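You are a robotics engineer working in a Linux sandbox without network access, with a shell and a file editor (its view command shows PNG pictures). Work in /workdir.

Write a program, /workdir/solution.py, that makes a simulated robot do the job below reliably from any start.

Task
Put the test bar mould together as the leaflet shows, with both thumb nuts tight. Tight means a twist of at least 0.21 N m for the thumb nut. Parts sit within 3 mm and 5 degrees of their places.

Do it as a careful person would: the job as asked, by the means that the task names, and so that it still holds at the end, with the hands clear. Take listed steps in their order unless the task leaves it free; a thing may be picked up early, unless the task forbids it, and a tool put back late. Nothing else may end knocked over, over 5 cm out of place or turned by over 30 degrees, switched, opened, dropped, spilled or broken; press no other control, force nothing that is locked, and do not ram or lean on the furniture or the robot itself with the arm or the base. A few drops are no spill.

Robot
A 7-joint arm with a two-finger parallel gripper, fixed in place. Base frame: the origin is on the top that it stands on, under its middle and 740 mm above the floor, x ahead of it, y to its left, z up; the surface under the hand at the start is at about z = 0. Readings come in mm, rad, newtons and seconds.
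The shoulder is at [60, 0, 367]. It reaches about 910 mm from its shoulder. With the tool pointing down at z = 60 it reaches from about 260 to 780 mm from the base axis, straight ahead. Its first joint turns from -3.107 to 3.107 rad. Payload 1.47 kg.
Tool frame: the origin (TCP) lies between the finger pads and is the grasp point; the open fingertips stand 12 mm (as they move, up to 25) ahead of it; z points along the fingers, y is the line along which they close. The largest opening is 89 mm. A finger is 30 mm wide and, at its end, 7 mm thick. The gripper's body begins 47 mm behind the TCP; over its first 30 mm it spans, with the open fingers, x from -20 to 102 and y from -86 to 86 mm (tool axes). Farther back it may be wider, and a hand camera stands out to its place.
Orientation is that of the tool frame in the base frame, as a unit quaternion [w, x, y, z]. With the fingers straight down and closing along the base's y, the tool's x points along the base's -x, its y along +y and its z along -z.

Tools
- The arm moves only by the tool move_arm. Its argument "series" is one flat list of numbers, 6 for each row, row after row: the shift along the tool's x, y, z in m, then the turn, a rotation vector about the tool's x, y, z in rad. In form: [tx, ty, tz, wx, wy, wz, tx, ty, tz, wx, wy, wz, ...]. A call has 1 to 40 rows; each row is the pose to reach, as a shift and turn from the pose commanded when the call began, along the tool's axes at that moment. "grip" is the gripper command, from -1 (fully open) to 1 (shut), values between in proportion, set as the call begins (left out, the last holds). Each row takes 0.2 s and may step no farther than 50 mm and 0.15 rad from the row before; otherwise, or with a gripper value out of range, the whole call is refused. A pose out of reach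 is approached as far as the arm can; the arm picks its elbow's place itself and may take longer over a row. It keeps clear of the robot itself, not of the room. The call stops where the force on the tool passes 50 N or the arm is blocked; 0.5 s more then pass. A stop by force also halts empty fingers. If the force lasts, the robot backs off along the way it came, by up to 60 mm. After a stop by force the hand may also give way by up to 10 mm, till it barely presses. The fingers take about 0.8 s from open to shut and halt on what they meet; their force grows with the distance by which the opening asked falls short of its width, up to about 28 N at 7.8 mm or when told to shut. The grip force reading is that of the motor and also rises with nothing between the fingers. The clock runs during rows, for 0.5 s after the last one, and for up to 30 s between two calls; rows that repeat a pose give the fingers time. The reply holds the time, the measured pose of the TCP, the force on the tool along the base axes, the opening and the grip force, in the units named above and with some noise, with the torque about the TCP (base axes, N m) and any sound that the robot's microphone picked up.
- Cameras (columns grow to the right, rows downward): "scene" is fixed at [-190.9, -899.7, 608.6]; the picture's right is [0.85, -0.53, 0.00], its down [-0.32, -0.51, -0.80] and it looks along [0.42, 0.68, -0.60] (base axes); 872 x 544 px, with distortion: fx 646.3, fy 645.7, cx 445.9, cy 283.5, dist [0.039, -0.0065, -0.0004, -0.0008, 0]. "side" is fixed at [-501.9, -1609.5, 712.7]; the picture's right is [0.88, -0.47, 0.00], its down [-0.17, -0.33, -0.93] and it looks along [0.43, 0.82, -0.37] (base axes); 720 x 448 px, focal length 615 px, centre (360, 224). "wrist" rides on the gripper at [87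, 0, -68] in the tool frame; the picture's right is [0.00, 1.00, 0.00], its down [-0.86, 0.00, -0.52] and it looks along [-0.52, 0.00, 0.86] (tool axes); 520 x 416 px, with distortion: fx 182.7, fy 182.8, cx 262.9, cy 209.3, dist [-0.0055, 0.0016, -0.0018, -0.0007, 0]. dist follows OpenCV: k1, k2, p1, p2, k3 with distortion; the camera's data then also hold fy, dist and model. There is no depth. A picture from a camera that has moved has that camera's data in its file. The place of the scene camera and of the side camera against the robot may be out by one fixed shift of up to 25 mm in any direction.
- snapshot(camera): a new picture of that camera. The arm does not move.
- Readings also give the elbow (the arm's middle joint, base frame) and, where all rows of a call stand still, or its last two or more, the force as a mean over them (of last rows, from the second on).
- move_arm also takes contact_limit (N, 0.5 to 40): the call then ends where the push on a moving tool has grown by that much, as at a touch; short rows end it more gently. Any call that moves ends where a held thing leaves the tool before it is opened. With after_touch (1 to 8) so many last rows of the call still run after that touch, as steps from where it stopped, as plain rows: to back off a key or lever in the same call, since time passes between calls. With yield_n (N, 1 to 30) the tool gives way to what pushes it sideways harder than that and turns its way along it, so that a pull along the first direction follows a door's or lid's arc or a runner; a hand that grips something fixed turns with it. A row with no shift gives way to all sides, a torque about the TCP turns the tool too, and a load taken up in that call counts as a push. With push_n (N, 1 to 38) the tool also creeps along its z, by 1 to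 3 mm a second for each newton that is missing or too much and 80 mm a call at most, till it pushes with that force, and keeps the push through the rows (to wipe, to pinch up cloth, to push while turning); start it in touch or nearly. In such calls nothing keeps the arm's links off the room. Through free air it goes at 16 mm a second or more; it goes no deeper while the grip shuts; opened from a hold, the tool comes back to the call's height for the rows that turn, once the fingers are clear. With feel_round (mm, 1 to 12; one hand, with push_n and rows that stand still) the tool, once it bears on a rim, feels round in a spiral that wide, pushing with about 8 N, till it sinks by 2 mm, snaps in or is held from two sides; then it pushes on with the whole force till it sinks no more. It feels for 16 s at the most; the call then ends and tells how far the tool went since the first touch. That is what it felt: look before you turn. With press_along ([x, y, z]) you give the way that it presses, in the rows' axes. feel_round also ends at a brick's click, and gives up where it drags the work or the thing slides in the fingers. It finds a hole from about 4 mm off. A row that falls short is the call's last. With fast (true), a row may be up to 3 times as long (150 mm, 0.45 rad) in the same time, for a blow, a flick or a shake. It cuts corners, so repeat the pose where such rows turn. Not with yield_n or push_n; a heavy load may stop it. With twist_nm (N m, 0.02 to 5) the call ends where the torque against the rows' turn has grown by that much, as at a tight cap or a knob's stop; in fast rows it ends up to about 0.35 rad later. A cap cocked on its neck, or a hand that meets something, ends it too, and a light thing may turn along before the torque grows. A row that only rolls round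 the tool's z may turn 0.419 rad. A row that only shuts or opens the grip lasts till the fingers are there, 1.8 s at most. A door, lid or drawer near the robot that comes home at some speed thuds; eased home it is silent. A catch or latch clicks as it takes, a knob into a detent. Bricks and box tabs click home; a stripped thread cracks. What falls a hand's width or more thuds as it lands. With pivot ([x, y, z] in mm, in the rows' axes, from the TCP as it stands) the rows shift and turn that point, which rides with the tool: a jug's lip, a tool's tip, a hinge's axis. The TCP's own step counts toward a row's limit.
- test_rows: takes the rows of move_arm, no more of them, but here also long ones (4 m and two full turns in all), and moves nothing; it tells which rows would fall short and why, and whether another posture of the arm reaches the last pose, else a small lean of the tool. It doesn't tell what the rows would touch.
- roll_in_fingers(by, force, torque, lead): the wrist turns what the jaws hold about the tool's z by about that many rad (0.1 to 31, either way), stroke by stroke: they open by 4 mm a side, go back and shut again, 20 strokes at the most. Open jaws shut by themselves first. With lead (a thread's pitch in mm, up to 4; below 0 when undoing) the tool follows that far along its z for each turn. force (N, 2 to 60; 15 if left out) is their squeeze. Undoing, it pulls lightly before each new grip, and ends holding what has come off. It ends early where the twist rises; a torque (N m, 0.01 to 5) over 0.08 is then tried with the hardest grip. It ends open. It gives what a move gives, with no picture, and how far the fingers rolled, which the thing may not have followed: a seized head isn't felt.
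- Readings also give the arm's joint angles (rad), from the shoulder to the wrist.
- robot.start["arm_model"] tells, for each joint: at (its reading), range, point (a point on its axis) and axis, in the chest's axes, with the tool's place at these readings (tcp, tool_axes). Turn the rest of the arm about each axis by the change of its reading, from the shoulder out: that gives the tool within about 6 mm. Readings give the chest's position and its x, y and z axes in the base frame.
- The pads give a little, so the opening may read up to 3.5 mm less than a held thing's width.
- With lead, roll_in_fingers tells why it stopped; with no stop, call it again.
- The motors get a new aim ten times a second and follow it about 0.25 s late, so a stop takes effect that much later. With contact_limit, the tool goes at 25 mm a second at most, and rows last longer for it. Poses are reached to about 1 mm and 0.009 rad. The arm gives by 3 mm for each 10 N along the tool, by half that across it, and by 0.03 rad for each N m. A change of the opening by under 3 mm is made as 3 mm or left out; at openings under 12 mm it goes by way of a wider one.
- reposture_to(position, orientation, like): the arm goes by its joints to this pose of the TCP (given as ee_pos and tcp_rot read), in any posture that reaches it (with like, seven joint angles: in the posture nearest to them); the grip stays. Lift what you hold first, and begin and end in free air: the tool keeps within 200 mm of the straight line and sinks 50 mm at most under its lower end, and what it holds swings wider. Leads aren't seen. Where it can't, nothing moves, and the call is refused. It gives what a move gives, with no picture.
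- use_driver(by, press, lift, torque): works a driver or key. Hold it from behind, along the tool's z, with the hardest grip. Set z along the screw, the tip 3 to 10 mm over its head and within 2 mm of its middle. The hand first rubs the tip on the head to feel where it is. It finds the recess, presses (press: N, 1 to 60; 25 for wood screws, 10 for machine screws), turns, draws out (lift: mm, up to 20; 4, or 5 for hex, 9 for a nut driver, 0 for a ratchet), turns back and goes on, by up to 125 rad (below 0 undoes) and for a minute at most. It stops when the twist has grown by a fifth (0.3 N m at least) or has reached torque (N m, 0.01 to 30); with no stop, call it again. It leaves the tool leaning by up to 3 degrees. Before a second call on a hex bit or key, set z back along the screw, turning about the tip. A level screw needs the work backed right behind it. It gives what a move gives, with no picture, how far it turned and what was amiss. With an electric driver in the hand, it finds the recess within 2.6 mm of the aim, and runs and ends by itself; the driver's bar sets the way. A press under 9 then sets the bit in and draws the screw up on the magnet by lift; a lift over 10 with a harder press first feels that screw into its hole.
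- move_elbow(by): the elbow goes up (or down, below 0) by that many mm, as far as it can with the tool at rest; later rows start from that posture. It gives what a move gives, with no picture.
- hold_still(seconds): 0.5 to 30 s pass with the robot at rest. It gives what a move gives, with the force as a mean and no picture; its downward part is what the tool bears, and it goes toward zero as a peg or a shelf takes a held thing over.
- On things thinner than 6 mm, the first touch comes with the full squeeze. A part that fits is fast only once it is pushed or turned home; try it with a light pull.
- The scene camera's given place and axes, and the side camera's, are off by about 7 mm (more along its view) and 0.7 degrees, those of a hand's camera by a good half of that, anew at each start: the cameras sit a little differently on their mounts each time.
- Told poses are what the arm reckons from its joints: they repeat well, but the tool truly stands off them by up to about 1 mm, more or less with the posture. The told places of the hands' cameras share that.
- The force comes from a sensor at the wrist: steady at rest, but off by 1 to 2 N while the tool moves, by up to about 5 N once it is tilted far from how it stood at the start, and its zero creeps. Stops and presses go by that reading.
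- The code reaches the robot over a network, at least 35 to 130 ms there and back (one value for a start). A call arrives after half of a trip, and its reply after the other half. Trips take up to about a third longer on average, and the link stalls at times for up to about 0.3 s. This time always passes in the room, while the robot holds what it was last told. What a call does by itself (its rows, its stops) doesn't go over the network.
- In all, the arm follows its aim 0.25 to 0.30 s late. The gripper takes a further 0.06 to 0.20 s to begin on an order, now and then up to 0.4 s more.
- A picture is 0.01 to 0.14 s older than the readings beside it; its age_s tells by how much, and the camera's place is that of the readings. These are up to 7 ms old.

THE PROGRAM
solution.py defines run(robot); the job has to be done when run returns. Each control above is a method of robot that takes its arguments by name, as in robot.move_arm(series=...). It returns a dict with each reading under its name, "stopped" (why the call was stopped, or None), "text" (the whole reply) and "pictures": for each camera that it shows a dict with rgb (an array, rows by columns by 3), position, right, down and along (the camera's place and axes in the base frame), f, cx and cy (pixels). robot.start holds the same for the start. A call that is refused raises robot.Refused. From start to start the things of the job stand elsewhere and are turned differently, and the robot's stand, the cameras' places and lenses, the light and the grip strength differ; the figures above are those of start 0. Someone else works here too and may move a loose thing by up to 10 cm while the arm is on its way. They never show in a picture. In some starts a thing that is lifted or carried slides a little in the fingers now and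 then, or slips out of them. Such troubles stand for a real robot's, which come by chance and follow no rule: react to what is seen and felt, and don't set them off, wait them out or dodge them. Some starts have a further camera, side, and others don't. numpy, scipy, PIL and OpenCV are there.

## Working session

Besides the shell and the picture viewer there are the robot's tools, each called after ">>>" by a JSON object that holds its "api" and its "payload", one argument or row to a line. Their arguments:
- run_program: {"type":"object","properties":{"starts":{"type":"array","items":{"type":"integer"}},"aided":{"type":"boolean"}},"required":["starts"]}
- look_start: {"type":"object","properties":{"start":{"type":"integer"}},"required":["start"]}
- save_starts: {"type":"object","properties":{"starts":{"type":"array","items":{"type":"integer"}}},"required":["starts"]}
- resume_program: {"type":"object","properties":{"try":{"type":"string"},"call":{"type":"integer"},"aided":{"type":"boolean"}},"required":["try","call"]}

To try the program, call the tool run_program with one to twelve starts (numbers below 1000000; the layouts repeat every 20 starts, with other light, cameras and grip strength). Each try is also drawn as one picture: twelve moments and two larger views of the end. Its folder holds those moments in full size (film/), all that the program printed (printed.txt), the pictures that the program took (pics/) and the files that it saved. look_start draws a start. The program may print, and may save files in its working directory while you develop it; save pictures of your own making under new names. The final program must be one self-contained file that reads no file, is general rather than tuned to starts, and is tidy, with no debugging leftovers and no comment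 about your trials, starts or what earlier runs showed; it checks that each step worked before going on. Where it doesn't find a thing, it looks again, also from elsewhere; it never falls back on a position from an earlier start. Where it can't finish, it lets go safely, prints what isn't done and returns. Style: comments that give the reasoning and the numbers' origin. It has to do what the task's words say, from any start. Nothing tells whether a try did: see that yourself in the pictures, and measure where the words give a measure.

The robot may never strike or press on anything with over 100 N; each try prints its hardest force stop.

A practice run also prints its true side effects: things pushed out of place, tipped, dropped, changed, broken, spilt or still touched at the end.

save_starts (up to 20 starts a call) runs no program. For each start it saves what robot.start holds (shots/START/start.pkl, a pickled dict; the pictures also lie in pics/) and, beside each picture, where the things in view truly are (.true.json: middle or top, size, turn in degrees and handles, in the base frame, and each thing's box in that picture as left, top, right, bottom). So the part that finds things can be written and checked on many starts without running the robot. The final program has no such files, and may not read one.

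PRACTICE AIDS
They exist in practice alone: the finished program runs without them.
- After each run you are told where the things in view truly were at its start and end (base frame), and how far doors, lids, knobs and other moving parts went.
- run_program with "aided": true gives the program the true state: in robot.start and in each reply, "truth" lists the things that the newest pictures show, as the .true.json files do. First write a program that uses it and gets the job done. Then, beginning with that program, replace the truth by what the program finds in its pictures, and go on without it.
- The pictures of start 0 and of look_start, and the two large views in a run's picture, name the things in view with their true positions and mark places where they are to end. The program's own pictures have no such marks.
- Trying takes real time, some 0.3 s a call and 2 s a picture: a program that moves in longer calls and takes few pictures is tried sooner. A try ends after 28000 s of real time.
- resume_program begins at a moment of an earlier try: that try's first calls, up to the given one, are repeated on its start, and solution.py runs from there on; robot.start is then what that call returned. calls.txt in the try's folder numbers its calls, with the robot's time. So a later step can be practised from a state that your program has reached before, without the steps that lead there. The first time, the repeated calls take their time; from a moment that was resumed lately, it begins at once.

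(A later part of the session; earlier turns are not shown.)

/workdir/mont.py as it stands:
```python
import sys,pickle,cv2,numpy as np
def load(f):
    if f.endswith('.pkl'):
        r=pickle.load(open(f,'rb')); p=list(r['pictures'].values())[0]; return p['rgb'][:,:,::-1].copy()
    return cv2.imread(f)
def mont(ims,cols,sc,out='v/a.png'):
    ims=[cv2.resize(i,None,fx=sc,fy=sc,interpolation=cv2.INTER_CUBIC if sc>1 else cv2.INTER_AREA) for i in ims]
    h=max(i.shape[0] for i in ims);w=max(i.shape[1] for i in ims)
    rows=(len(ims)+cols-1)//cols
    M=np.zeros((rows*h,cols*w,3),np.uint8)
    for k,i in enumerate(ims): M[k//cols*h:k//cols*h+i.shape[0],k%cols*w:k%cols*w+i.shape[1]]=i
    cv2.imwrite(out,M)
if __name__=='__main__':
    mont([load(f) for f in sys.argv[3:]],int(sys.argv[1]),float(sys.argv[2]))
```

View /workdir/v/a.png

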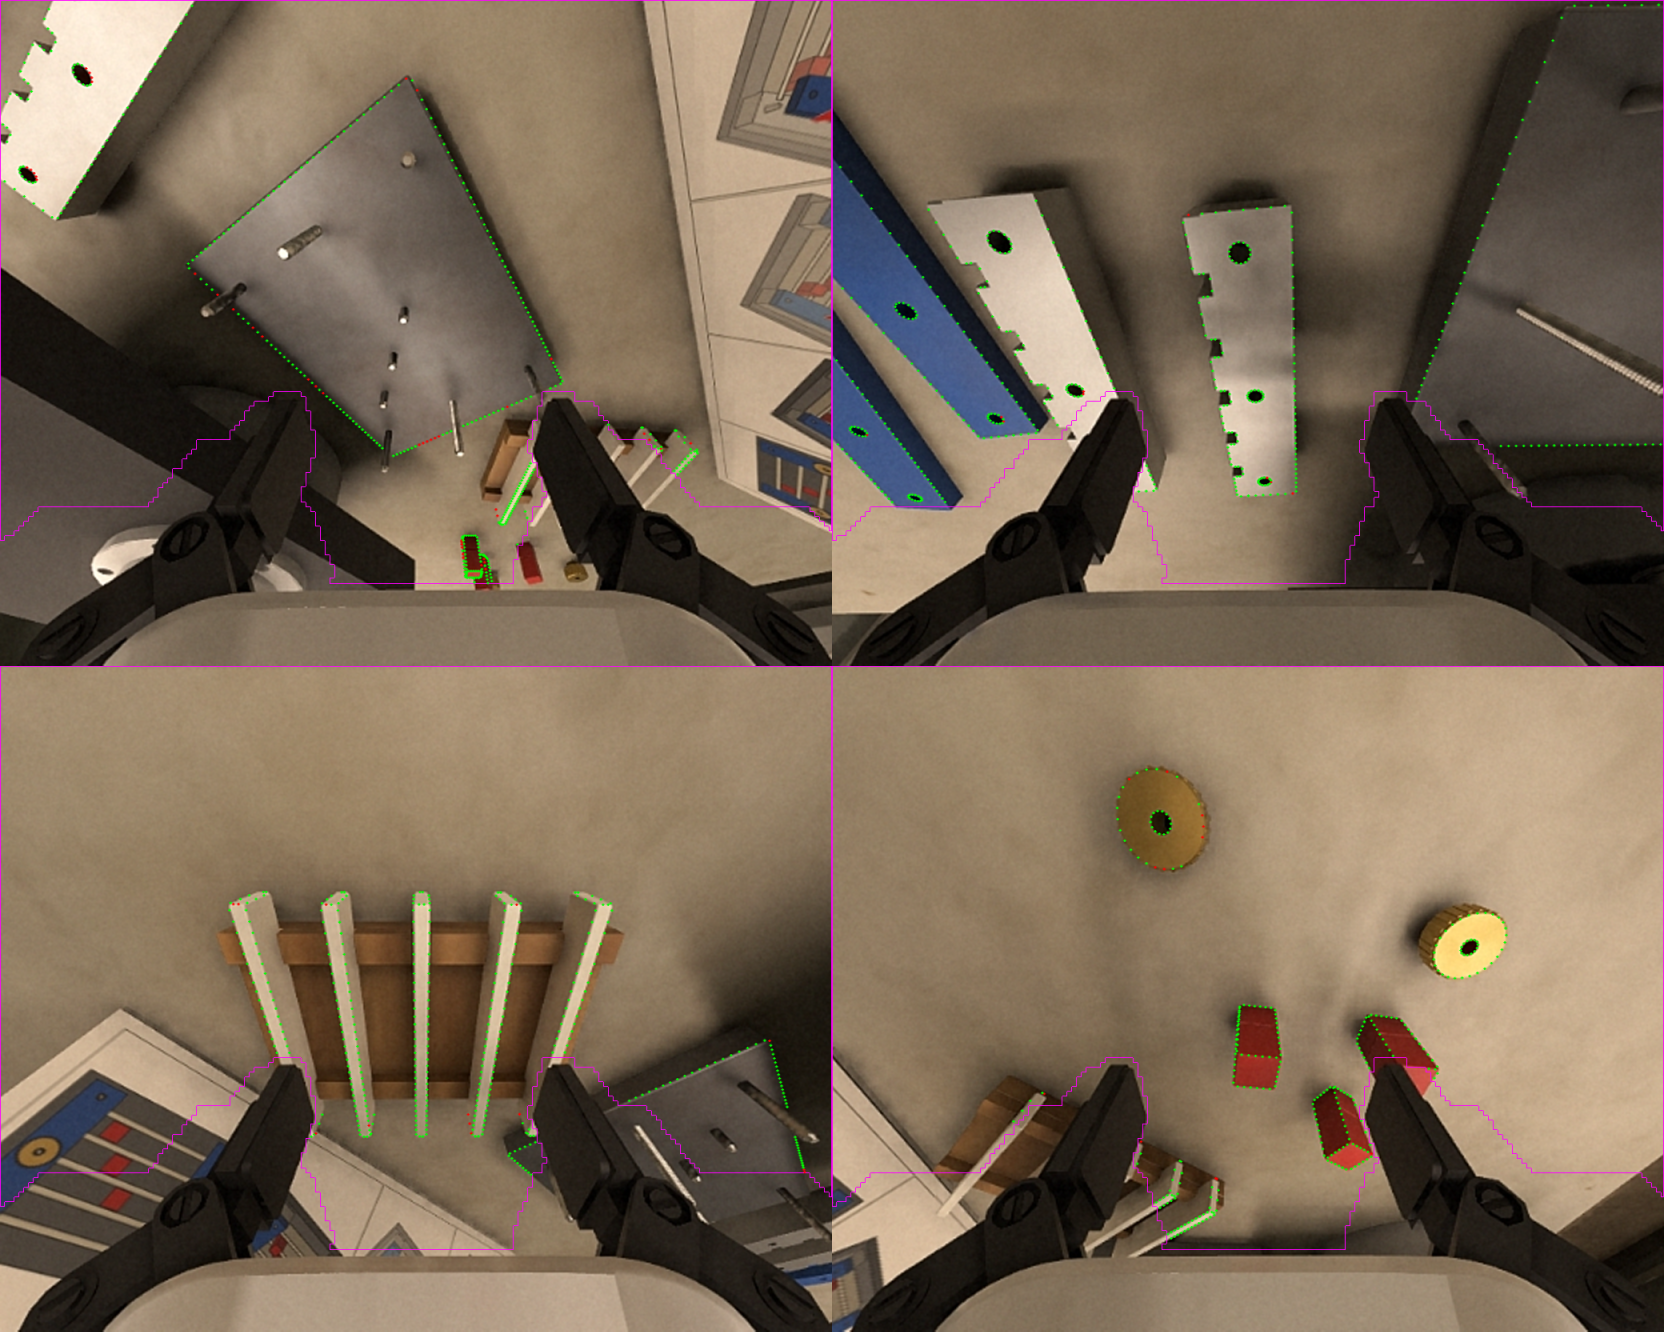

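```bash
cd /workdir; ls; wc -l src/*.py; cat src/a_geom.py
```

```text
ba0.npy
ba0.py
ba1.py
ba2.py
base1.py
cam.py
core.py
kin.py
lib0.py
mont.py
pics
runs
shots
solution.py
src
start0
t1.pkl
t1.py
tab.py
v
  125 src/a_geom.py
  228 src/b_robot.py
  120 src/c_parts.py
  132 src/d_see.py
  605 total
"""Put the test bar mould together in the leaflet's order: end bars, dividers,
stop blocks, clamp straps, thumb nuts.

Every part is found in the hand camera's pictures by fitting its known edges.
Before a part goes in, it and the mould are measured in one picture, so the
errors of arm and camera cancel; it is then lowered under a force limit.
Lengths are in mm, angles in rad, poses are 4 x 4 matrices in the base frame.
"""
import itertools
import math

import cv2
import numpy as np
from scipy.spatial.transform import Rotation

PI = math.pi


class Setback(Exception):
    """A step did not work; it can be tried again after a new look."""


# ------------------------------------------------------------------ geometry

def pose(x=0.0, y=0.0, z=0.0, yaw=0.0):
    c, s = math.cos(yaw), math.sin(yaw)
    return np.array([[c, -s, 0, x], [s, c, 0, y], [0, 0, 1, z], [0, 0, 0, 1.0]])


def twist(six):
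    """The pose of a shift (first three) and a rotation vector (last three)."""
    out = np.eye(4)
    out[:3, :3] = Rotation.from_rotvec(six[3:]).as_matrix()
    out[:3, 3] = six[:3]
    return out


def untwist(frame):
    return np.r_[frame[:3, 3], Rotation.from_matrix(frame[:3, :3]).as_rotvec()]


def inverse(frame):
    return np.linalg.inv(frame)


def carry(frame, points):
    return np.asarray(points, float) @ frame[:3, :3].T + frame[:3, 3]


def shifted(frame, x=0.0, y=0.0, z=0.0):
    return pose(x, y, z) @ frame


def heading(frame):
    return math.atan2(frame[1, 0], frame[0, 0])


def levelled(frame):
    return pose(*frame[:3, 3], heading(frame))


def distance(a, b):
    return float(np.linalg.norm(a[:3, 3] - b[:3, 3]))


def angle_between(a, b):
    return float(np.linalg.norm(untwist(inverse(a) @ b)[3:]))


def blend(a, b, share):
    return a @ twist(untwist(inverse(a) @ b) * share)


def pointing_down(x, y, z, yaw, pitch=0.0):
    """Tool pose with the camera towards yaw; pitch above 0 raises the camera
    and swings the fingertips to its side."""
    return pose(x, y, z, yaw) @ np.diag([1.0, -1, -1, 1]) @ twist([0, 0, 0, 0, pitch, 0])


def boxes(*spans):
    """Boxes (x0, x1, y0, y1, z0, z1) as matrices that map the cube [-1, 1]^3
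    onto them, so that `frame @ boxes` moves them."""
    spans = np.array(spans, float).reshape(-1, 3, 2)
    out = np.tile(np.eye(4), (len(spans), 1, 1))
    out[:, range(3), range(3)] = np.abs(spans[..., 1] - spans[..., 0]) / 2
    out[:, :3, 3] = spans.mean(2)
    return out


def joined(*groups):
    return np.concatenate([boxes(), *groups])


def clearance(first, second, enough=30.0):
    """The least gap between two sets of boxes, by separating axes."""
    offset = first[:, None, :3, 3] - second[None, :, :3, 3]
    size_a, size_b = (np.linalg.norm(g[:, :3, :3], axis=(1, 2)) for g in (first, second))
    i, j = np.nonzero(np.linalg.norm(offset, axis=2) < size_a[:, None] + size_b + enough)
    if not len(i):
        return enough
    a, b = first[i, :3, :3].transpose(0, 2, 1), second[j, :3, :3].transpose(0, 2, 1)
    axes = np.concatenate([a, b, np.cross(a[:, :, None], b[:, None]).reshape(-1, 9, 3) + 1e-9], 1)
    axes /= np.linalg.norm(axes, axis=2, keepdims=True)
    reach = np.abs(axes @ np.concatenate([a, b], 1).transpose(0, 2, 1)).sum(2)
    gaps = np.abs(axes @ offset[i, j][..., None])[..., 0] - reach
    return min(enough, float(gaps.max(1).min()))


def hidden(eye, points, solids, spare=1.5):
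    """Which points lie behind a box; the last `spare` mm of a sight line are
    left out, so that a box does not hide its own visible edges."""
    if not len(solids) or not len(points):
        return np.zeros(len(points), bool)
    to_cube = np.linalg.inv(solids)
    sight = points - eye
    start = (to_cube[:, :3, :3] @ eye + to_cube[:, :3, 3])[..., None]
    way = to_cube[:, :3, :3] @ sight.T + 1e-12
    low, high = (-0.995 - start) / way, (0.995 - start) / way
    enter, leave = np.minimum(low, high).max(1), np.maximum(low, high).min(1)
    return ((enter < leave) & (leave > 0) & (enter < 1 - spare / np.linalg.norm(sight, axis=1))).any(0)


def lowest(solids):
    return float((solids[:, 2, 3] - np.abs(solids[:, 2, :3]).sum(1)).min())
```

```bash
cd /workdir; cat src/b_robot.py
```

```text
# ----------------------------------------------------------------- the robot

SHOULDER = np.array([60.0, 0.0, 367.0])
# Link lengths as robot.start["arm_model"] gives them: shoulder to elbow, elbow
# to wrist, wrist to TCP, each in the frame of the joint before it.
UPPER_ARM = np.array([52.5, 0.0, 293.0])
FOREARM = np.array([-77.5, 0.0, 342.5])
WRIST_TO_TCP = np.array([-76.0, 0.0, 247.0])
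# The stand's slab overhangs the table, and a post rises from its back corner.
SLAB = boxes((-140, 139, -131, 218, 68, 100))
POST_AT = np.array([-105.0, 185.0])
FULL_OPENING = 89.0


def tip_ahead(opening):
    """How far the fingertips stand ahead of the TCP: they swing on 55 mm links,
    from 12 mm when fully open to 25 mm."""
    return math.sqrt(55 ** 2 - (opening / 2 - 9) ** 2) - 30.0


def hand_boxes(opening):
    """The gripper's outline in the tool frame, as test_rows reckons with it."""
    half, tip = opening / 2, tip_ahead(opening)
    spans = [(-24, 24, -52, 52, -72, -47), (-38, 38, -53, 53, -160, -72),    # body
             (-56, -38, -18, 18, -128, -72), (-48, 48, -48, 48, -295, -160),  # back box, wrist
             (68, 109, -16, 16, -105, -60), (38, 90, -8, 8, -130, -85)]       # camera, stalk
    for side in (-1, 1):
        spans += [(-15, 15, side * half, side * (half + 8), tip - 7, tip),
                  (-15, 15, side * half, side * (half + 13), -10, tip - 7),
                  (-15, 15, side * half, side * (half + 21), -20, -10),
                  (-17, 17, side * half * 0.8, side * (40 + 0.27 * opening), -30, -20),
                  (-17, 17, side * half * 0.6, side * (55 + 0.38 * opening), -100, -30)]
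    return boxes(*spans)


def stand_boxes(tool):
    """The slab, and the arm's round column as a box that faces the tool."""
    towards = math.atan2(tool[1, 3], tool[0, 3] - SHOULDER[0])
    return joined(SLAB, pose(*SHOULDER[:2], 0, towards) @ boxes((-60, 66, -52, 52, 100, 440)))


def about(axis, angles):
    """Rotation matrices about y (axis 1) or z (axis 2) for an array of angles."""
    angles = np.asarray(angles, float)
    i, j = (axis + 1) % 3, (axis + 2) % 3
    out = np.zeros(angles.shape + (3, 3))
    out[..., axis, axis] = 1
    out[..., i, i] = out[..., j, j] = np.cos(angles)
    out[..., j, i] = np.sin(angles)
    out[..., i, j] = -np.sin(angles)
    return out


def forward(q):
    """Tool poses and elbow places for rows of joint angles."""
    upper = about(2, q[:, 0]) @ about(1, q[:, 1]) @ about(2, q[:, 2])
    fore = upper @ about(1, q[:, 3])
    wrist = fore @ about(2, q[:, 4]) @ about(1, q[:, 5])
    elbow = SHOULDER + upper @ UPPER_ARM
    tool = np.tile(np.eye(4), (len(q), 1, 1))
    tool[:, :3, :3] = wrist @ about(2, q[:, 6] + PI)
    tool[:, :3, 3] = elbow + fore @ FOREARM + wrist @ WRIST_TO_TCP
    return tool, elbow


def postures(tool, limits):
    """All postures that reach a tool pose, and a cost for each. The last joint
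    is the free one: given its angle, the other six follow in closed form."""
    q7 = np.arange(limits[6, 0], limits[6, 1], 0.02)
    wrist = tool[:3, :3] @ about(2, -q7 - PI)
    span = tool[:3, 3] - wrist @ WRIST_TO_TCP - SHOULDER
    upper_len, fore_len = np.linalg.norm(UPPER_ARM), np.linalg.norm(FOREARM)
    bend = ((span ** 2).sum(1) - upper_len ** 2 - fore_len ** 2) / (2 * upper_len * fore_len)
    q4 = np.arccos(np.clip(bend, -1, 1)) + math.acos(UPPER_ARM @ FOREARM / (upper_len * fore_len))
    in_fore = about(1, -q4) @ UPPER_ARM + FOREARM
    in_wrist = np.einsum('nij,ni->nj', wrist, span)
    sine = -in_wrist[:, 1] / in_fore[:, 0]
    real = (np.abs(bend) < 1) & (np.abs(sine) < 1)
    found = []
    for q5 in (np.arcsin(np.clip(sine, -1, 1)), PI - np.arcsin(np.clip(sine, -1, 1))):
        q6 = (np.arctan2(in_fore[:, 0] * np.cos(q5), in_fore[:, 2])
              - np.arctan2(in_wrist[:, 0], in_wrist[:, 2]))
        upper = wrist @ about(1, -q6) @ about(2, -q5) @ about(1, -q4)
        for sign in (1, -1):
            found.append(np.c_[np.arctan2(sign * upper[:, 1, 2], sign * upper[:, 0, 2]),
                               sign * np.arccos(np.clip(upper[:, 2, 2], -1, 1)),
                               np.arctan2(sign * upper[:, 2, 1], -sign * upper[:, 2, 0]),
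                               q4, q5, q6, q7][real])
    q = (np.concatenate(found) + PI) % (2 * PI) - PI
    room = np.minimum(q - limits[:, 0], limits[:, 1] - q)
    q, room = q[room.min(1) > 0.045], room[room.min(1) > 0.045]
    elbow = forward(q)[1]
    # Wanted: room in every joint, and the elbow high, clear of the post and not
    # swung back (a wall may be near). An untwisted upper arm keeps the bulge of
    # the shoulder away from the wrist.
    cost = ((np.maximum(0, 1 - room / [0.3, 0.3, 0.3, 0.15, 0.3, 0.3, 0.35]) ** 2).sum(1) * 3
            + 0.5 * q[:, 2] ** 2 + 0.08 * q[:, 4] ** 2
            + (np.maximum(0, 430 - elbow[:, 2]) / 70) ** 2
            + (np.maximum(0, 190 - np.linalg.norm(elbow[:, :2] - POST_AT, axis=1)) / 40) ** 2
            + 3 * np.maximum(0, -q[:, 1] - 0.5) ** 2 + 4 * np.maximum(0, 0.45 - q[:, 3]))
    return q, cost


class Arm:
    """Moves in the base frame. `aim` is the pose last commanded, `tool` the one read."""

    def __init__(self, robot):
        self.robot = robot
        self.limits = np.array(robot.start["arm_model"]["range"], float)
        self.read(robot.start)
        self.aim = self.tool

    def read(self, reply):
        self.tool = np.eye(4)
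        self.tool[:3, :3] = Rotation.from_quat(np.roll(reply["tcp_rot"], -1)).as_matrix()
        self.tool[:3, 3] = reply["ee_pos"]
        self.joints = np.array(reply["joint angles"], float)
        self.force = np.array(reply["force"], float)
        self.torque = np.array(reply["torque"], float)
        self.opening = reply["finger_gap"]
        self.stopped = reply["stopped"]
        self.text = reply["text"]

    def series(self, rows):
        units = [1e-3, 1e-3, 1e-3, 1, 1, 1]
        return [float(v) for row in rows for v in untwist(inverse(self.aim) @ row) * units]

    def move(self, *goals, step=30.0, opening=None, **options):
        """Straight lines through the goals; True if nothing stopped the call."""
        rows, last = [], self.aim
        for goal in goals:
            count = max(1, math.ceil(max(distance(last, goal) / step, angle_between(last, goal) / 0.13)))
            rows += [blend(last, goal, k / count) for k in range(1, count + 1)]
            last = goal
        if opening is not None:
            options["grip"] = float(np.clip(1 - 2 * opening / FULL_OPENING, -1, 1))
        while rows:
            # A call's rows are turns from its start, so 20 keep well under half a turn.
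            now, rows = rows[:20], rows[20:]
            self.read(self.robot.move_arm(series=self.series(now), **options))
            if self.stopped:
                self.aim = self.aim_after_stop(now[-1])
                return False
            self.aim = now[-1]
        return True

    def aim_after_stop(self, goal):
        way = goal[:3, 3] - self.aim[:3, 3]
        if "row's line" not in self.stopped or not way.any():
            return self.tool
        return blend(self.aim, goal, way @ (self.tool[:3, 3] - self.aim[:3, 3]) / (way @ way))

    def grip(self, opening):
        self.move(self.aim, opening=opening)

    def strain(self, tool):
        """The cost of the best posture for a pose; infinite if out of reach."""
        return postures(tool, self.limits)[1].min(initial=math.inf)

    def allows(self, tool):
        """The robot's own word on whether some posture holds this pose clear of itself."""
        text = self.robot.test_rows(series=self.series([tool]))["text"]
        return "every row is in reach" in text or "another posture" in text

    def leg(self, start, goal, carried, obstacles):
        """A posture for `goal` whose joint sweep from `start` keeps `carried`
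        (boxes in the tool frame) off the obstacles, or None."""
        q, cost = postures(goal, self.limits)
        cost = cost + 0.06 * ((q - start) ** 2 * [1, 1, 1, 1, 1, 1, 0.3]).sum(1)
        for _ in range(4):
            if not np.isfinite(cost).any():
                break
            best = q[cost.argmin()]
            count = int(np.abs(best - start).max() / 0.08) + 3
            tools = forward(np.linspace(start, best, count))[0]
            gaps = [clearance(t @ carried, joined(obstacles, stand_boxes(t))) for t in tools]
            lean = np.arccos(np.clip(-tools[:, 2, 2], -1, 1))
            if min(gaps) > min(8, gaps[0] - 1, gaps[-1] - 1) and lean.max() < max(lean[0], lean[-1]) + 0.45:
                return best
            cost[np.abs(q - best).max(1) < 0.7] = math.inf
        return None

    def routes(self, goal):
        """Way points to try, the shortest route first, then higher and wider ones."""
        ends = [self.aim, goal]
        radius = [math.hypot(*(t[:2, 3] - SHOULDER[:2])) for t in ends]
        bearing = [math.atan2(t[1, 3], t[0, 3] - SHOULDER[0]) for t in ends]
        yield [goal]
        for lift, least in ((25, 0), (60, 0), (60, 290), (130, 290), (230, 330)):
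            way = []
            for share in (0, 0.5, 1):
                point = blend(*ends, share)
                r, b = max(least, np.interp(share, [0, 1], radius)), np.interp(share, [0, 1], bearing)
                point[:3, 3] = SHOULDER[0] + r * math.cos(b), r * math.sin(b), point[2, 3] + lift
                way.append(point)
            yield from ([way[1], goal], [way[0], way[2], goal], [*way, goal])

    def travel(self, goal, load, obstacles):
        """Go through free air by the joints, which also resets the posture."""
        carried = joined(hand_boxes(self.opening), load)
        refusals = 0
        for way in self.routes(goal):
            legs, q = [], self.joints
            for point in way:
                q = self.leg(q, point, carried, obstacles)
                if q is None:
                    break
                legs.append((point, q))
            else:
                try:
                    for point, q in legs:
                        self.reposture(point, q)
                    return
                except self.robot.Refused:
                    refusals += 1
                    if refusals == 3:
                        break
        raise Setback("no clear way to %s" % goal[:3, 3].round())

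    def reposture(self, goal, like):
        turn = np.roll(Rotation.from_matrix(goal[:3, :3]).as_quat(), 1)
        self.read(self.robot.reposture_to(position=goal[:3, 3].tolist(), orientation=turn.tolist(),
                                          like=like.tolist()))
        self.aim = self.tool if self.stopped else goal
        if self.stopped:
            raise Setback("stopped on the way: %s" % self.stopped)
```

```bash
cd /workdir; cat src/c_parts.py src/d_see.py; cat core.py t1.py
```

```text
# ----------------------------------------------------------------- the parts
# Sizes were measured in the hand camera's pictures. A part's frame has its
# origin in the middle of its underside and x along its length.

PLATE_TOP = 16.0
BAR_HEIGHT = 22.0
STUD_X = 77.3
DOWEL_Y = 62.0
SLOT_PITCH = 26.0
SHORT_PINS = ((40.0, -39.0), (15.0, -13.0), (-10.0, 13.0))
STUD_TOP, DOWEL_TOP, SHORT_PIN_TOP = 65.0, 53.0, 30.5
HOLDER_FLOOR = 11.5
HOLDER_PITCH = 32.0


def line(start, end, depth=0.0, spacing=4.0):
    """Edge samples, as rows of place, direction and the depth of the side face below."""
    start, way = np.array(start, float), np.subtract(end, start, dtype=float)
    length = np.linalg.norm(way)
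    count = max(2, round(length / spacing))
    margin = min(2.0, length * 0.36) / length
    shares = np.linspace(margin, 1 - margin, count)[:, None]
    return np.c_[start + shares * way, np.tile(way / length, (count, 1)), np.full(count, depth)]


def ring(x, y, z, radius, count=14, depth=0.0):
    a = np.arange(count) * 2 * PI / count
    return np.c_[x + radius * np.cos(a), y + radius * np.sin(a), np.full(count, z),
                 -np.sin(a), np.cos(a), np.zeros(count), np.full(count, depth)]


def outline(corners, z, depth, spacing=4.0):
    """The edges of a top face, counter-clockwise, so that outside is to their right."""
    return np.vstack([line((*a, z), (*b, z), depth, spacing)
                      for a, b in zip(corners, corners[1:] + corners[:1])])


def oblong(x, y):
    return [(-x, -y), (x, -y), (x, y), (-x, y)]


def uprights(x, y, low, high, spacing=4.0):
    return np.vstack([line((*c, low), (*c, high), 0, spacing) for c in oblong(x, y)])


def three_holes(z, radius):
    return np.vstack([ring(x, 0, z, radius) for x in (-DOWEL_Y, 0, DOWEL_Y)])


class Shape:
    """Edges to see, boxes to avoid, and how the fingers take it."""

    def __init__(self, name, edges, solids, width=0.0, opening=0.0):
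        self.name, self.edges, self.solids = name, np.vstack(edges), solids
        self.width, self.opening = width, opening
        self.length, self.height = 2 * solids[0, 0, 0], solids[0, 2, 3] + solids[0, 2, 2]


def slotted_outline():
    corners = [(-74.8, -17), (74.8, -17), (74.8, 16.3)]
    for x in np.arange(2, -3, -1) * SLOT_PITCH:
        corners += [(x + 4.2, 16.3), (x + 4.2, 11), (x - 4.2, 11), (x - 4.2, 16.3)]
    return corners + [(-74.8, 16.3)]


def pin_boxes(places, top):
    return boxes(*[(x - 3, x + 3, y - 3, y + 3, PLATE_TOP, top) for x, y in places])


STUDS = [(x, 0) for x in (-STUD_X, STUD_X)]
DOWELS = list(itertools.product((-STUD_X, STUD_X), (-DOWEL_Y, DOWEL_Y)))
PLATE = Shape("base plate", [outline(oblong(105, 80), PLATE_TOP, PLATE_TOP)],
              joined(boxes((-105, 105, -80, 80, 0, PLATE_TOP)), pin_boxes(STUDS, STUD_TOP),
                     pin_boxes(DOWELS, DOWEL_TOP), pin_boxes(SHORT_PINS, SHORT_PIN_TOP)))
BAR = Shape("end bar", [outline(slotted_outline(), BAR_HEIGHT, BAR_HEIGHT), three_holes(BAR_HEIGHT, 3.5)],
            boxes((-74.8, 74.8, -17, 16.3, 0, BAR_HEIGHT)), 34, 47)
STRAP = Shape("clamp strap", [outline(oblong(74.8, 17), 10, 10), three_holes(10, 3.7)],
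              boxes((-74.8, 74.8, -17, 17, 0, 10)), 34, 47)
DIVIDER = Shape("divider", [outline(oblong(65, 2.9), 22, 22), uprights(65, 2.9, 5, 22, 6),
                            line((-65, -2, 0), (-65, 2, 0)), line((65, -2, 0), (65, 2, 0))],
                boxes((-65, 65, -2.9, 2.9, 0, 22)), 6, 20)
BLOCK = Shape("stop block", [outline(oblong(9, 9), 38, 38, 3), outline(oblong(9, 9), 0, 0, 3),
                             uprights(9, 9, 0, 38)], boxes((-9, 9, -9, 9, 0, 38)), 18, 34)
NUT = Shape("thumb nut", [ring(0, 0, 18, 13.5, 28, 12), ring(0, 0, 18, 3.2)],
            boxes((-12, 12, -12, 12, 0, 17.5)), 27, 44)
HOLDER = Shape("divider holder", [outline(oblong(50, 85), 19, 19)], boxes((-50, 50, -85, 85, 0, 19)))
# The leaflet is a 420 mm wide card that leans back by 193 mm over 265 mm of
# height; its origin is in the middle of its lower edge, y away from the reader.
LEAFLET_FACE = twist([0, 0, 0, math.atan2(265, 193), 0, 0])
LEAFLET = Shape("leaflet", [line(*carry(LEAFLET_FACE, ends), 0, 12) for ends in (
    [(-210, 0, 0), (210, 0, 0)], [(210, 0, 0), (210, 328, 0)],
    [(210, 328, 0), (-210, 328, 0)], [(-210, 328, 0), (-210, 0, 0)])],
    joined(LEAFLET_FACE @ boxes((-210, 210, 0, 328, -6, 0)), boxes((-150, 150, 110, 200, 0, 140))))


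class Part:
    def __init__(self, shape, at):
        self.shape, self.at = shape, at

    @property
    def solids(self):
        return self.at @ self.shape.solids


def solids_of(parts):
    return joined(*[part.solids for part in parts])


def seats():
    """The leaflet's steps: each shape with its seats in the plate's frame. The
    bars' slots (their +y side) face the middle."""
    ends = [(STUD_X, PI / 2), (-STUD_X, -PI / 2)]
    on_bars = PLATE_TOP + BAR_HEIGHT
    return [(BAR, [pose(x, 0, PLATE_TOP, yaw) for x, yaw in ends]),
            (DIVIDER, [pose(0, k * SLOT_PITCH, PLATE_TOP) for k in range(-2, 3)]),
            (BLOCK, [pose(x, y, PLATE_TOP) for x, y in SHORT_PINS]),
            (STRAP, [pose(x, 0, on_bars, yaw) for x, yaw in ends]),
            (NUT, [pose(x, 0, STUD_TOP) for x, _ in ends])]


# -------------------------------------------------------------------- seeing

class View:
    """A picture with its camera. `solids` are the boxes that block its sight."""

    def __init__(self, picture):
        self.rgb = np.asarray(picture["rgb"])
        left, _, right = np.linalg.svd(np.array([picture[k] for k in ("right", "down", "along")], float).T)
        self.told = np.eye(4)
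        self.told[:3, :3], self.told[:3, 3] = left @ right, picture["position"]
        self.eye, self.tool = self.told, None
        self.focal = np.array([picture["f"], picture.get("fy", picture["f"])], float)
        self.centre = np.array([picture["cx"], picture["cy"]], float)
        self.lens = np.array(picture.get("dist", [0] * 5), float)
        # In logarithms an edge counts the same in light and shade; the offset
        # keeps the grain of dark areas down. Channels: lightness, red, blue.
        logs = np.log(cv2.GaussianBlur(self.rgb.astype(np.float32), (0, 0), 0.6) + 14)
        self.image = np.dstack([logs.mean(2), logs[..., 0] - logs[..., 1], logs[..., 2] - logs[..., 1]])
        self.clear = np.ones(self.rgb.shape[:2], np.uint8)

    def mask_hand(self, tool, opening):
        self.tool = tool
        height, width = self.clear.shape
        grid = np.stack(np.meshgrid(np.arange(1, width, 3), np.arange(1, height, 3)), -1)
        sights = np.c_[((grid - self.centre) / self.focal).reshape(-1, 2), np.ones(grid[..., 0].size)]
        hand = np.delete(hand_boxes(opening), [4, 5], 0)
        covered = hidden(self.eye[:3, 3], carry(self.eye, sights * 250), tool @ hand)
        clear = cv2.resize((~covered).reshape(grid.shape[:2]).astype(np.uint8), (width, height),
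                           interpolation=cv2.INTER_NEAREST)
        self.clear = cv2.erode(clear, np.ones((3, 3), np.uint8))

    def pixels(self, points):
        """Where points show; far outside the picture if they are behind the lens."""
        local = carry(inverse(self.eye), points)
        flat = np.clip(local[..., :2] / np.maximum(local[..., 2:], 1e-3), -2.5, 2.5)
        x, y = flat[..., 0], flat[..., 1]
        k1, k2, p1, p2, k3 = self.lens
        r = np.minimum(x * x + y * y, 4)
        gain = 1 + r * (k1 + r * (k2 + r * k3))
        bent = np.stack([x * gain + 2 * p1 * x * y + p2 * (r + 2 * x * x),
                         y * gain + 2 * p2 * x * y + p1 * (r + 2 * y * y)], -1)
        return np.where(local[..., 2:] > 5, bent * self.focal + self.centre, -1e4)

    def sample(self, image, pixels):
        pixels = pixels.astype(np.float32)
        return cv2.remap(image, pixels[..., 0], pixels[..., 1], cv2.INTER_LINEAR)

    def edges(self, part, reach, others):
        """Look for the part's visible edges within `reach` pixels. Gives their
        places on the part, the pixels and normals found, and a weight for each
        (0 where no edge shows)."""
        rows = part.shape.edges
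        points = carry(part.at, rows[:, :3])
        at = self.pixels(points)
        along = self.pixels(carry(part.at, rows[:, :3] + 0.5 * rows[:, 3:6])) - at
        size = np.linalg.norm(along, axis=1, keepdims=True) + 1e-9
        normal = np.c_[-along[:, 1], along[:, 0]] / size
        steps = np.arange(-reach - 0.75, reach + 0.8, 0.25)
        window = at[:, None] + normal[:, None] * steps[:, None]
        # A side face seen as a sliver blurs its two edges into one: skip those.
        sliver = ((self.pixels(carry(part.at, rows[:, :3] - rows[:, 6:] * [0, 0, 1])) - at) * normal).sum(1)
        seen = (self.sample(self.clear, window).all(1) & (size[:, 0] > 0.05) & ~((sliver > 0.4) & (sliver < 2.5))
                & ~hidden(self.eye[:3, 3], points, joined(part.solids, others)))
        if not seen.any():
            return rows[:0, :3], at[:0], normal[:0], np.zeros(0)
        at, normal, window, along = at[seen], normal[seen], window[seen], (along / size)[seen]
        profile = sum(self.sample(self.image, window + k * along[:, None]) for k in (-1, 0, 1)) / 3
        slope = np.linalg.norm(profile[:, 4:] - profile[:, :-4], axis=2)
        steps = steps[2:-2]
        peak = (slope[:, 1:-1] >= slope[:, :-2]) & (slope[:, 1:-1] > slope[:, 2:])
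        merit = np.sqrt(slope[:, 1:-1]) * peak * np.exp(-(steps[1:-1] / reach) ** 2 / 2)
        index, best = np.arange(len(at)), merit.argmax(1)
        before, top, after = (slope[index, best + k] for k in range(3))
        offset = steps[best + 1] + 0.25 * np.clip((before - after) / (2 * (before - 2 * top + after) - 1e-9), -1, 1)
        # Grain gives slopes up to about 0.03; real edges mostly exceed 0.1.
        weight = np.clip((top - 0.03) / 0.07, 0, 1) * peak[index, best]
        return rows[seen, :3], at + normal * offset[:, None], normal, weight


def match(part, views, others):
    """The share of the part's visible edge samples that show within a pixel of
    where they should, and how many are visible."""
    hits = count = 0
    for view in views:
        places, found, normal, weight = view.edges(part, 1.5, others)
        miss = np.abs(((view.pixels(carry(part.at, places)) - found) * normal).sum(1))
        hits, count = hits + (weight * (miss < 1)).sum(), count + len(weight)
    return hits / max(count, 1), count


def fit(parts, views, spread, others, reaches=(4, 2.5, 1.5, 1.5), mount=None):
    """Move the parts till their edges lie on those in the views (robust
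    Gauss-Newton). `spread` is how far each may be off in its own six axes.
    With `mount`, the camera's seat on the hand is solved for as well and
    returned, and each view may be off as much as the arm's readings are."""
    spreads = [spread] * len(parts)
    if mount is not None:
        spreads += [(4, 4, 4, 0.008, 0.008, 0.008)] + [(0.4, 0.4, 0.4, 0.001, 0.001, 0.001)] * len(views)
    stiffness = np.maximum(np.concatenate(spreads), 1e-5) ** -2.0
    state = np.zeros((len(spreads), 6))
    origins = [part.at for part in parts]

    def apply():
        for part, origin, six in zip(parts, origins, state):
            part.at = origin @ twist(six)
        for view, six in zip(views, state[len(parts) + 1:]):
            view.eye = view.told @ mount @ twist(state[len(parts)] + six)

    for reach in reaches:
        found = [(i, j, view.edges(part, reach, joined(others, solids_of(p for p in parts if p is not part))))
                 for i, part in enumerate(parts) for j, view in enumerate(views)]
        for _ in range(3):
            normal_matrix, gradient = np.diag(stiffness), stiffness * state.ravel()
            for i, j, (places, pixels, normal, weight) in found:
                view, to_eye = views[j], inverse(views[j].eye) @ parts[i].at
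                local = carry(to_eye, places)
                miss = ((view.pixels(carry(parts[i].at, places)) - pixels) * normal).sum(1)
                pull = np.c_[normal, -(normal * local[:, :2]).sum(1) / local[:, 2]] * view.focal[0] / local[:, 2:]
                slopes = np.zeros((len(miss), len(state), 6))
                slopes[:, i] = np.c_[pull @ to_eye[:3, :3], np.cross(places, pull @ to_eye[:3, :3])]
                if mount is not None:
                    slopes[:, len(parts)] = slopes[:, len(parts) + 1 + j] = -np.c_[pull, np.cross(local, pull)]
                slopes = slopes.reshape(len(miss), state.size)
                # Samples on one edge err together, so each counts as good to 0.6 px only.
                weight = weight / (1 + (miss / (0.3 * reach)) ** 2) / 0.6 ** 2
                normal_matrix = normal_matrix + slopes.T @ (slopes * weight[:, None])
                gradient = gradient + slopes.T @ (weight * miss)
            state -= np.linalg.solve(normal_matrix, gradient).reshape(-1, 6)
            apply()
    return None if mount is None else mount @ twist(state[len(parts)])

import glob,pickle
for _f in sorted(glob.glob('/workdir/src/[a-y]_*.py')): exec(compile(open(_f).read(),_f,'exec'))
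np.set_printoptions(precision=3,suppress=True,linewidth=170)
def overlay(view,parts,others=None,sc=2,crop=None):
    im=cv2.resize(view.rgb[:,:,::-1],None,fx=sc,fy=sc,interpolation=cv2.INTER_CUBIC)
    m=cv2.resize(view.clear,None,fx=sc,fy=sc,interpolation=cv2.INTER_NEAREST)
    cs,_=cv2.findContours(m,cv2.RETR_LIST,cv2.CHAIN_APPROX_NONE); cv2.drawContours(im,cs,-1,(255,0,255),1)
    for p in parts:
        o=joined(solids_of(q for q in parts if q is not p),boxes() if others is None else others)
        pl,f,n,w=view.edges(p,1.5,o); at=view.pixels(carry(p.at,pl)); ok=(np.abs(((at-f)*n).sum(1))<1)&(w>.3)
        for u,k in zip(at,ok): cv2.circle(im,tuple(int(round(x*16)) for x in (u+.5)*sc-.5),16,(0,255,0) if k else (0,0,255),-1,cv2.LINE_AA,4)
    if crop: im=im[crop[1]*sc:crop[3]*sc,crop[0]*sc:crop[2]*sc]
    return im
from core import *
import mont,time
NOM=np.eye(4); NOM[:3,:3]=np.array([[0,1,0],[-0.8563,0,-0.5165],[-0.5165,0,0.8563]]).T; NOM[:3,3]=[86.6,0,-68]
F=sorted(glob.glob('runs/003_start7/v*.pkl')+glob.glob('runs/004_start7/[pd]*.pkl'))
V=[]
for f in F:
    v=View(pickle.load(open(f,'rb'))['pictures']['wrist']); v.mask_hand(v.told@inverse(NOM),89); V.append(v)
r=math.radians
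P=[Part(PLATE,pose(240,50,0,r(-90))),Part(BAR,pose(201,229,0,r(5))),Part(BAR,pose(204,306,0,r(4))),Part(STRAP,pose(236,371,0,r(8))),Part(STRAP,pose(165,439,0,r(-6)))]
P+=[Part(DIVIDER,pose(x,y,HOLDER_FLOOR,r(-130))) for x,y in [(247,-137),(272,-157),(296,-178),(321,-198),(345,-219)]]
P+=[Part(BLOCK,pose(x,y,0,r(a))) for x,y,a in [(134,-262,-124),(121,-318,-93),(187,-319,-94)]]+[Part(NUT,pose(107,-372)),Part(NUT,pose(224,-405))]
t=time.time()
m=fit(P,V,(3,3,1,0,0,.05),SLAB,(5,4,2.5,1.5,1.5),np.eye(4)); print(untwist(m),time.time()-t)
for p in P: print(p.shape.name,p.at[:3,3],round(math.degrees(heading(p.at)),2),match(p,V,joined(SLAB,solids_of(q for q in P if q is not p))))
pickle.dump((P,V,F),open('t1.pkl','wb'))
mont.mont([overlay(V[[n in f for f in F].index(True)],P,SLAB) for n in ['p1','v6','d1','d5']],2,0.8)
```

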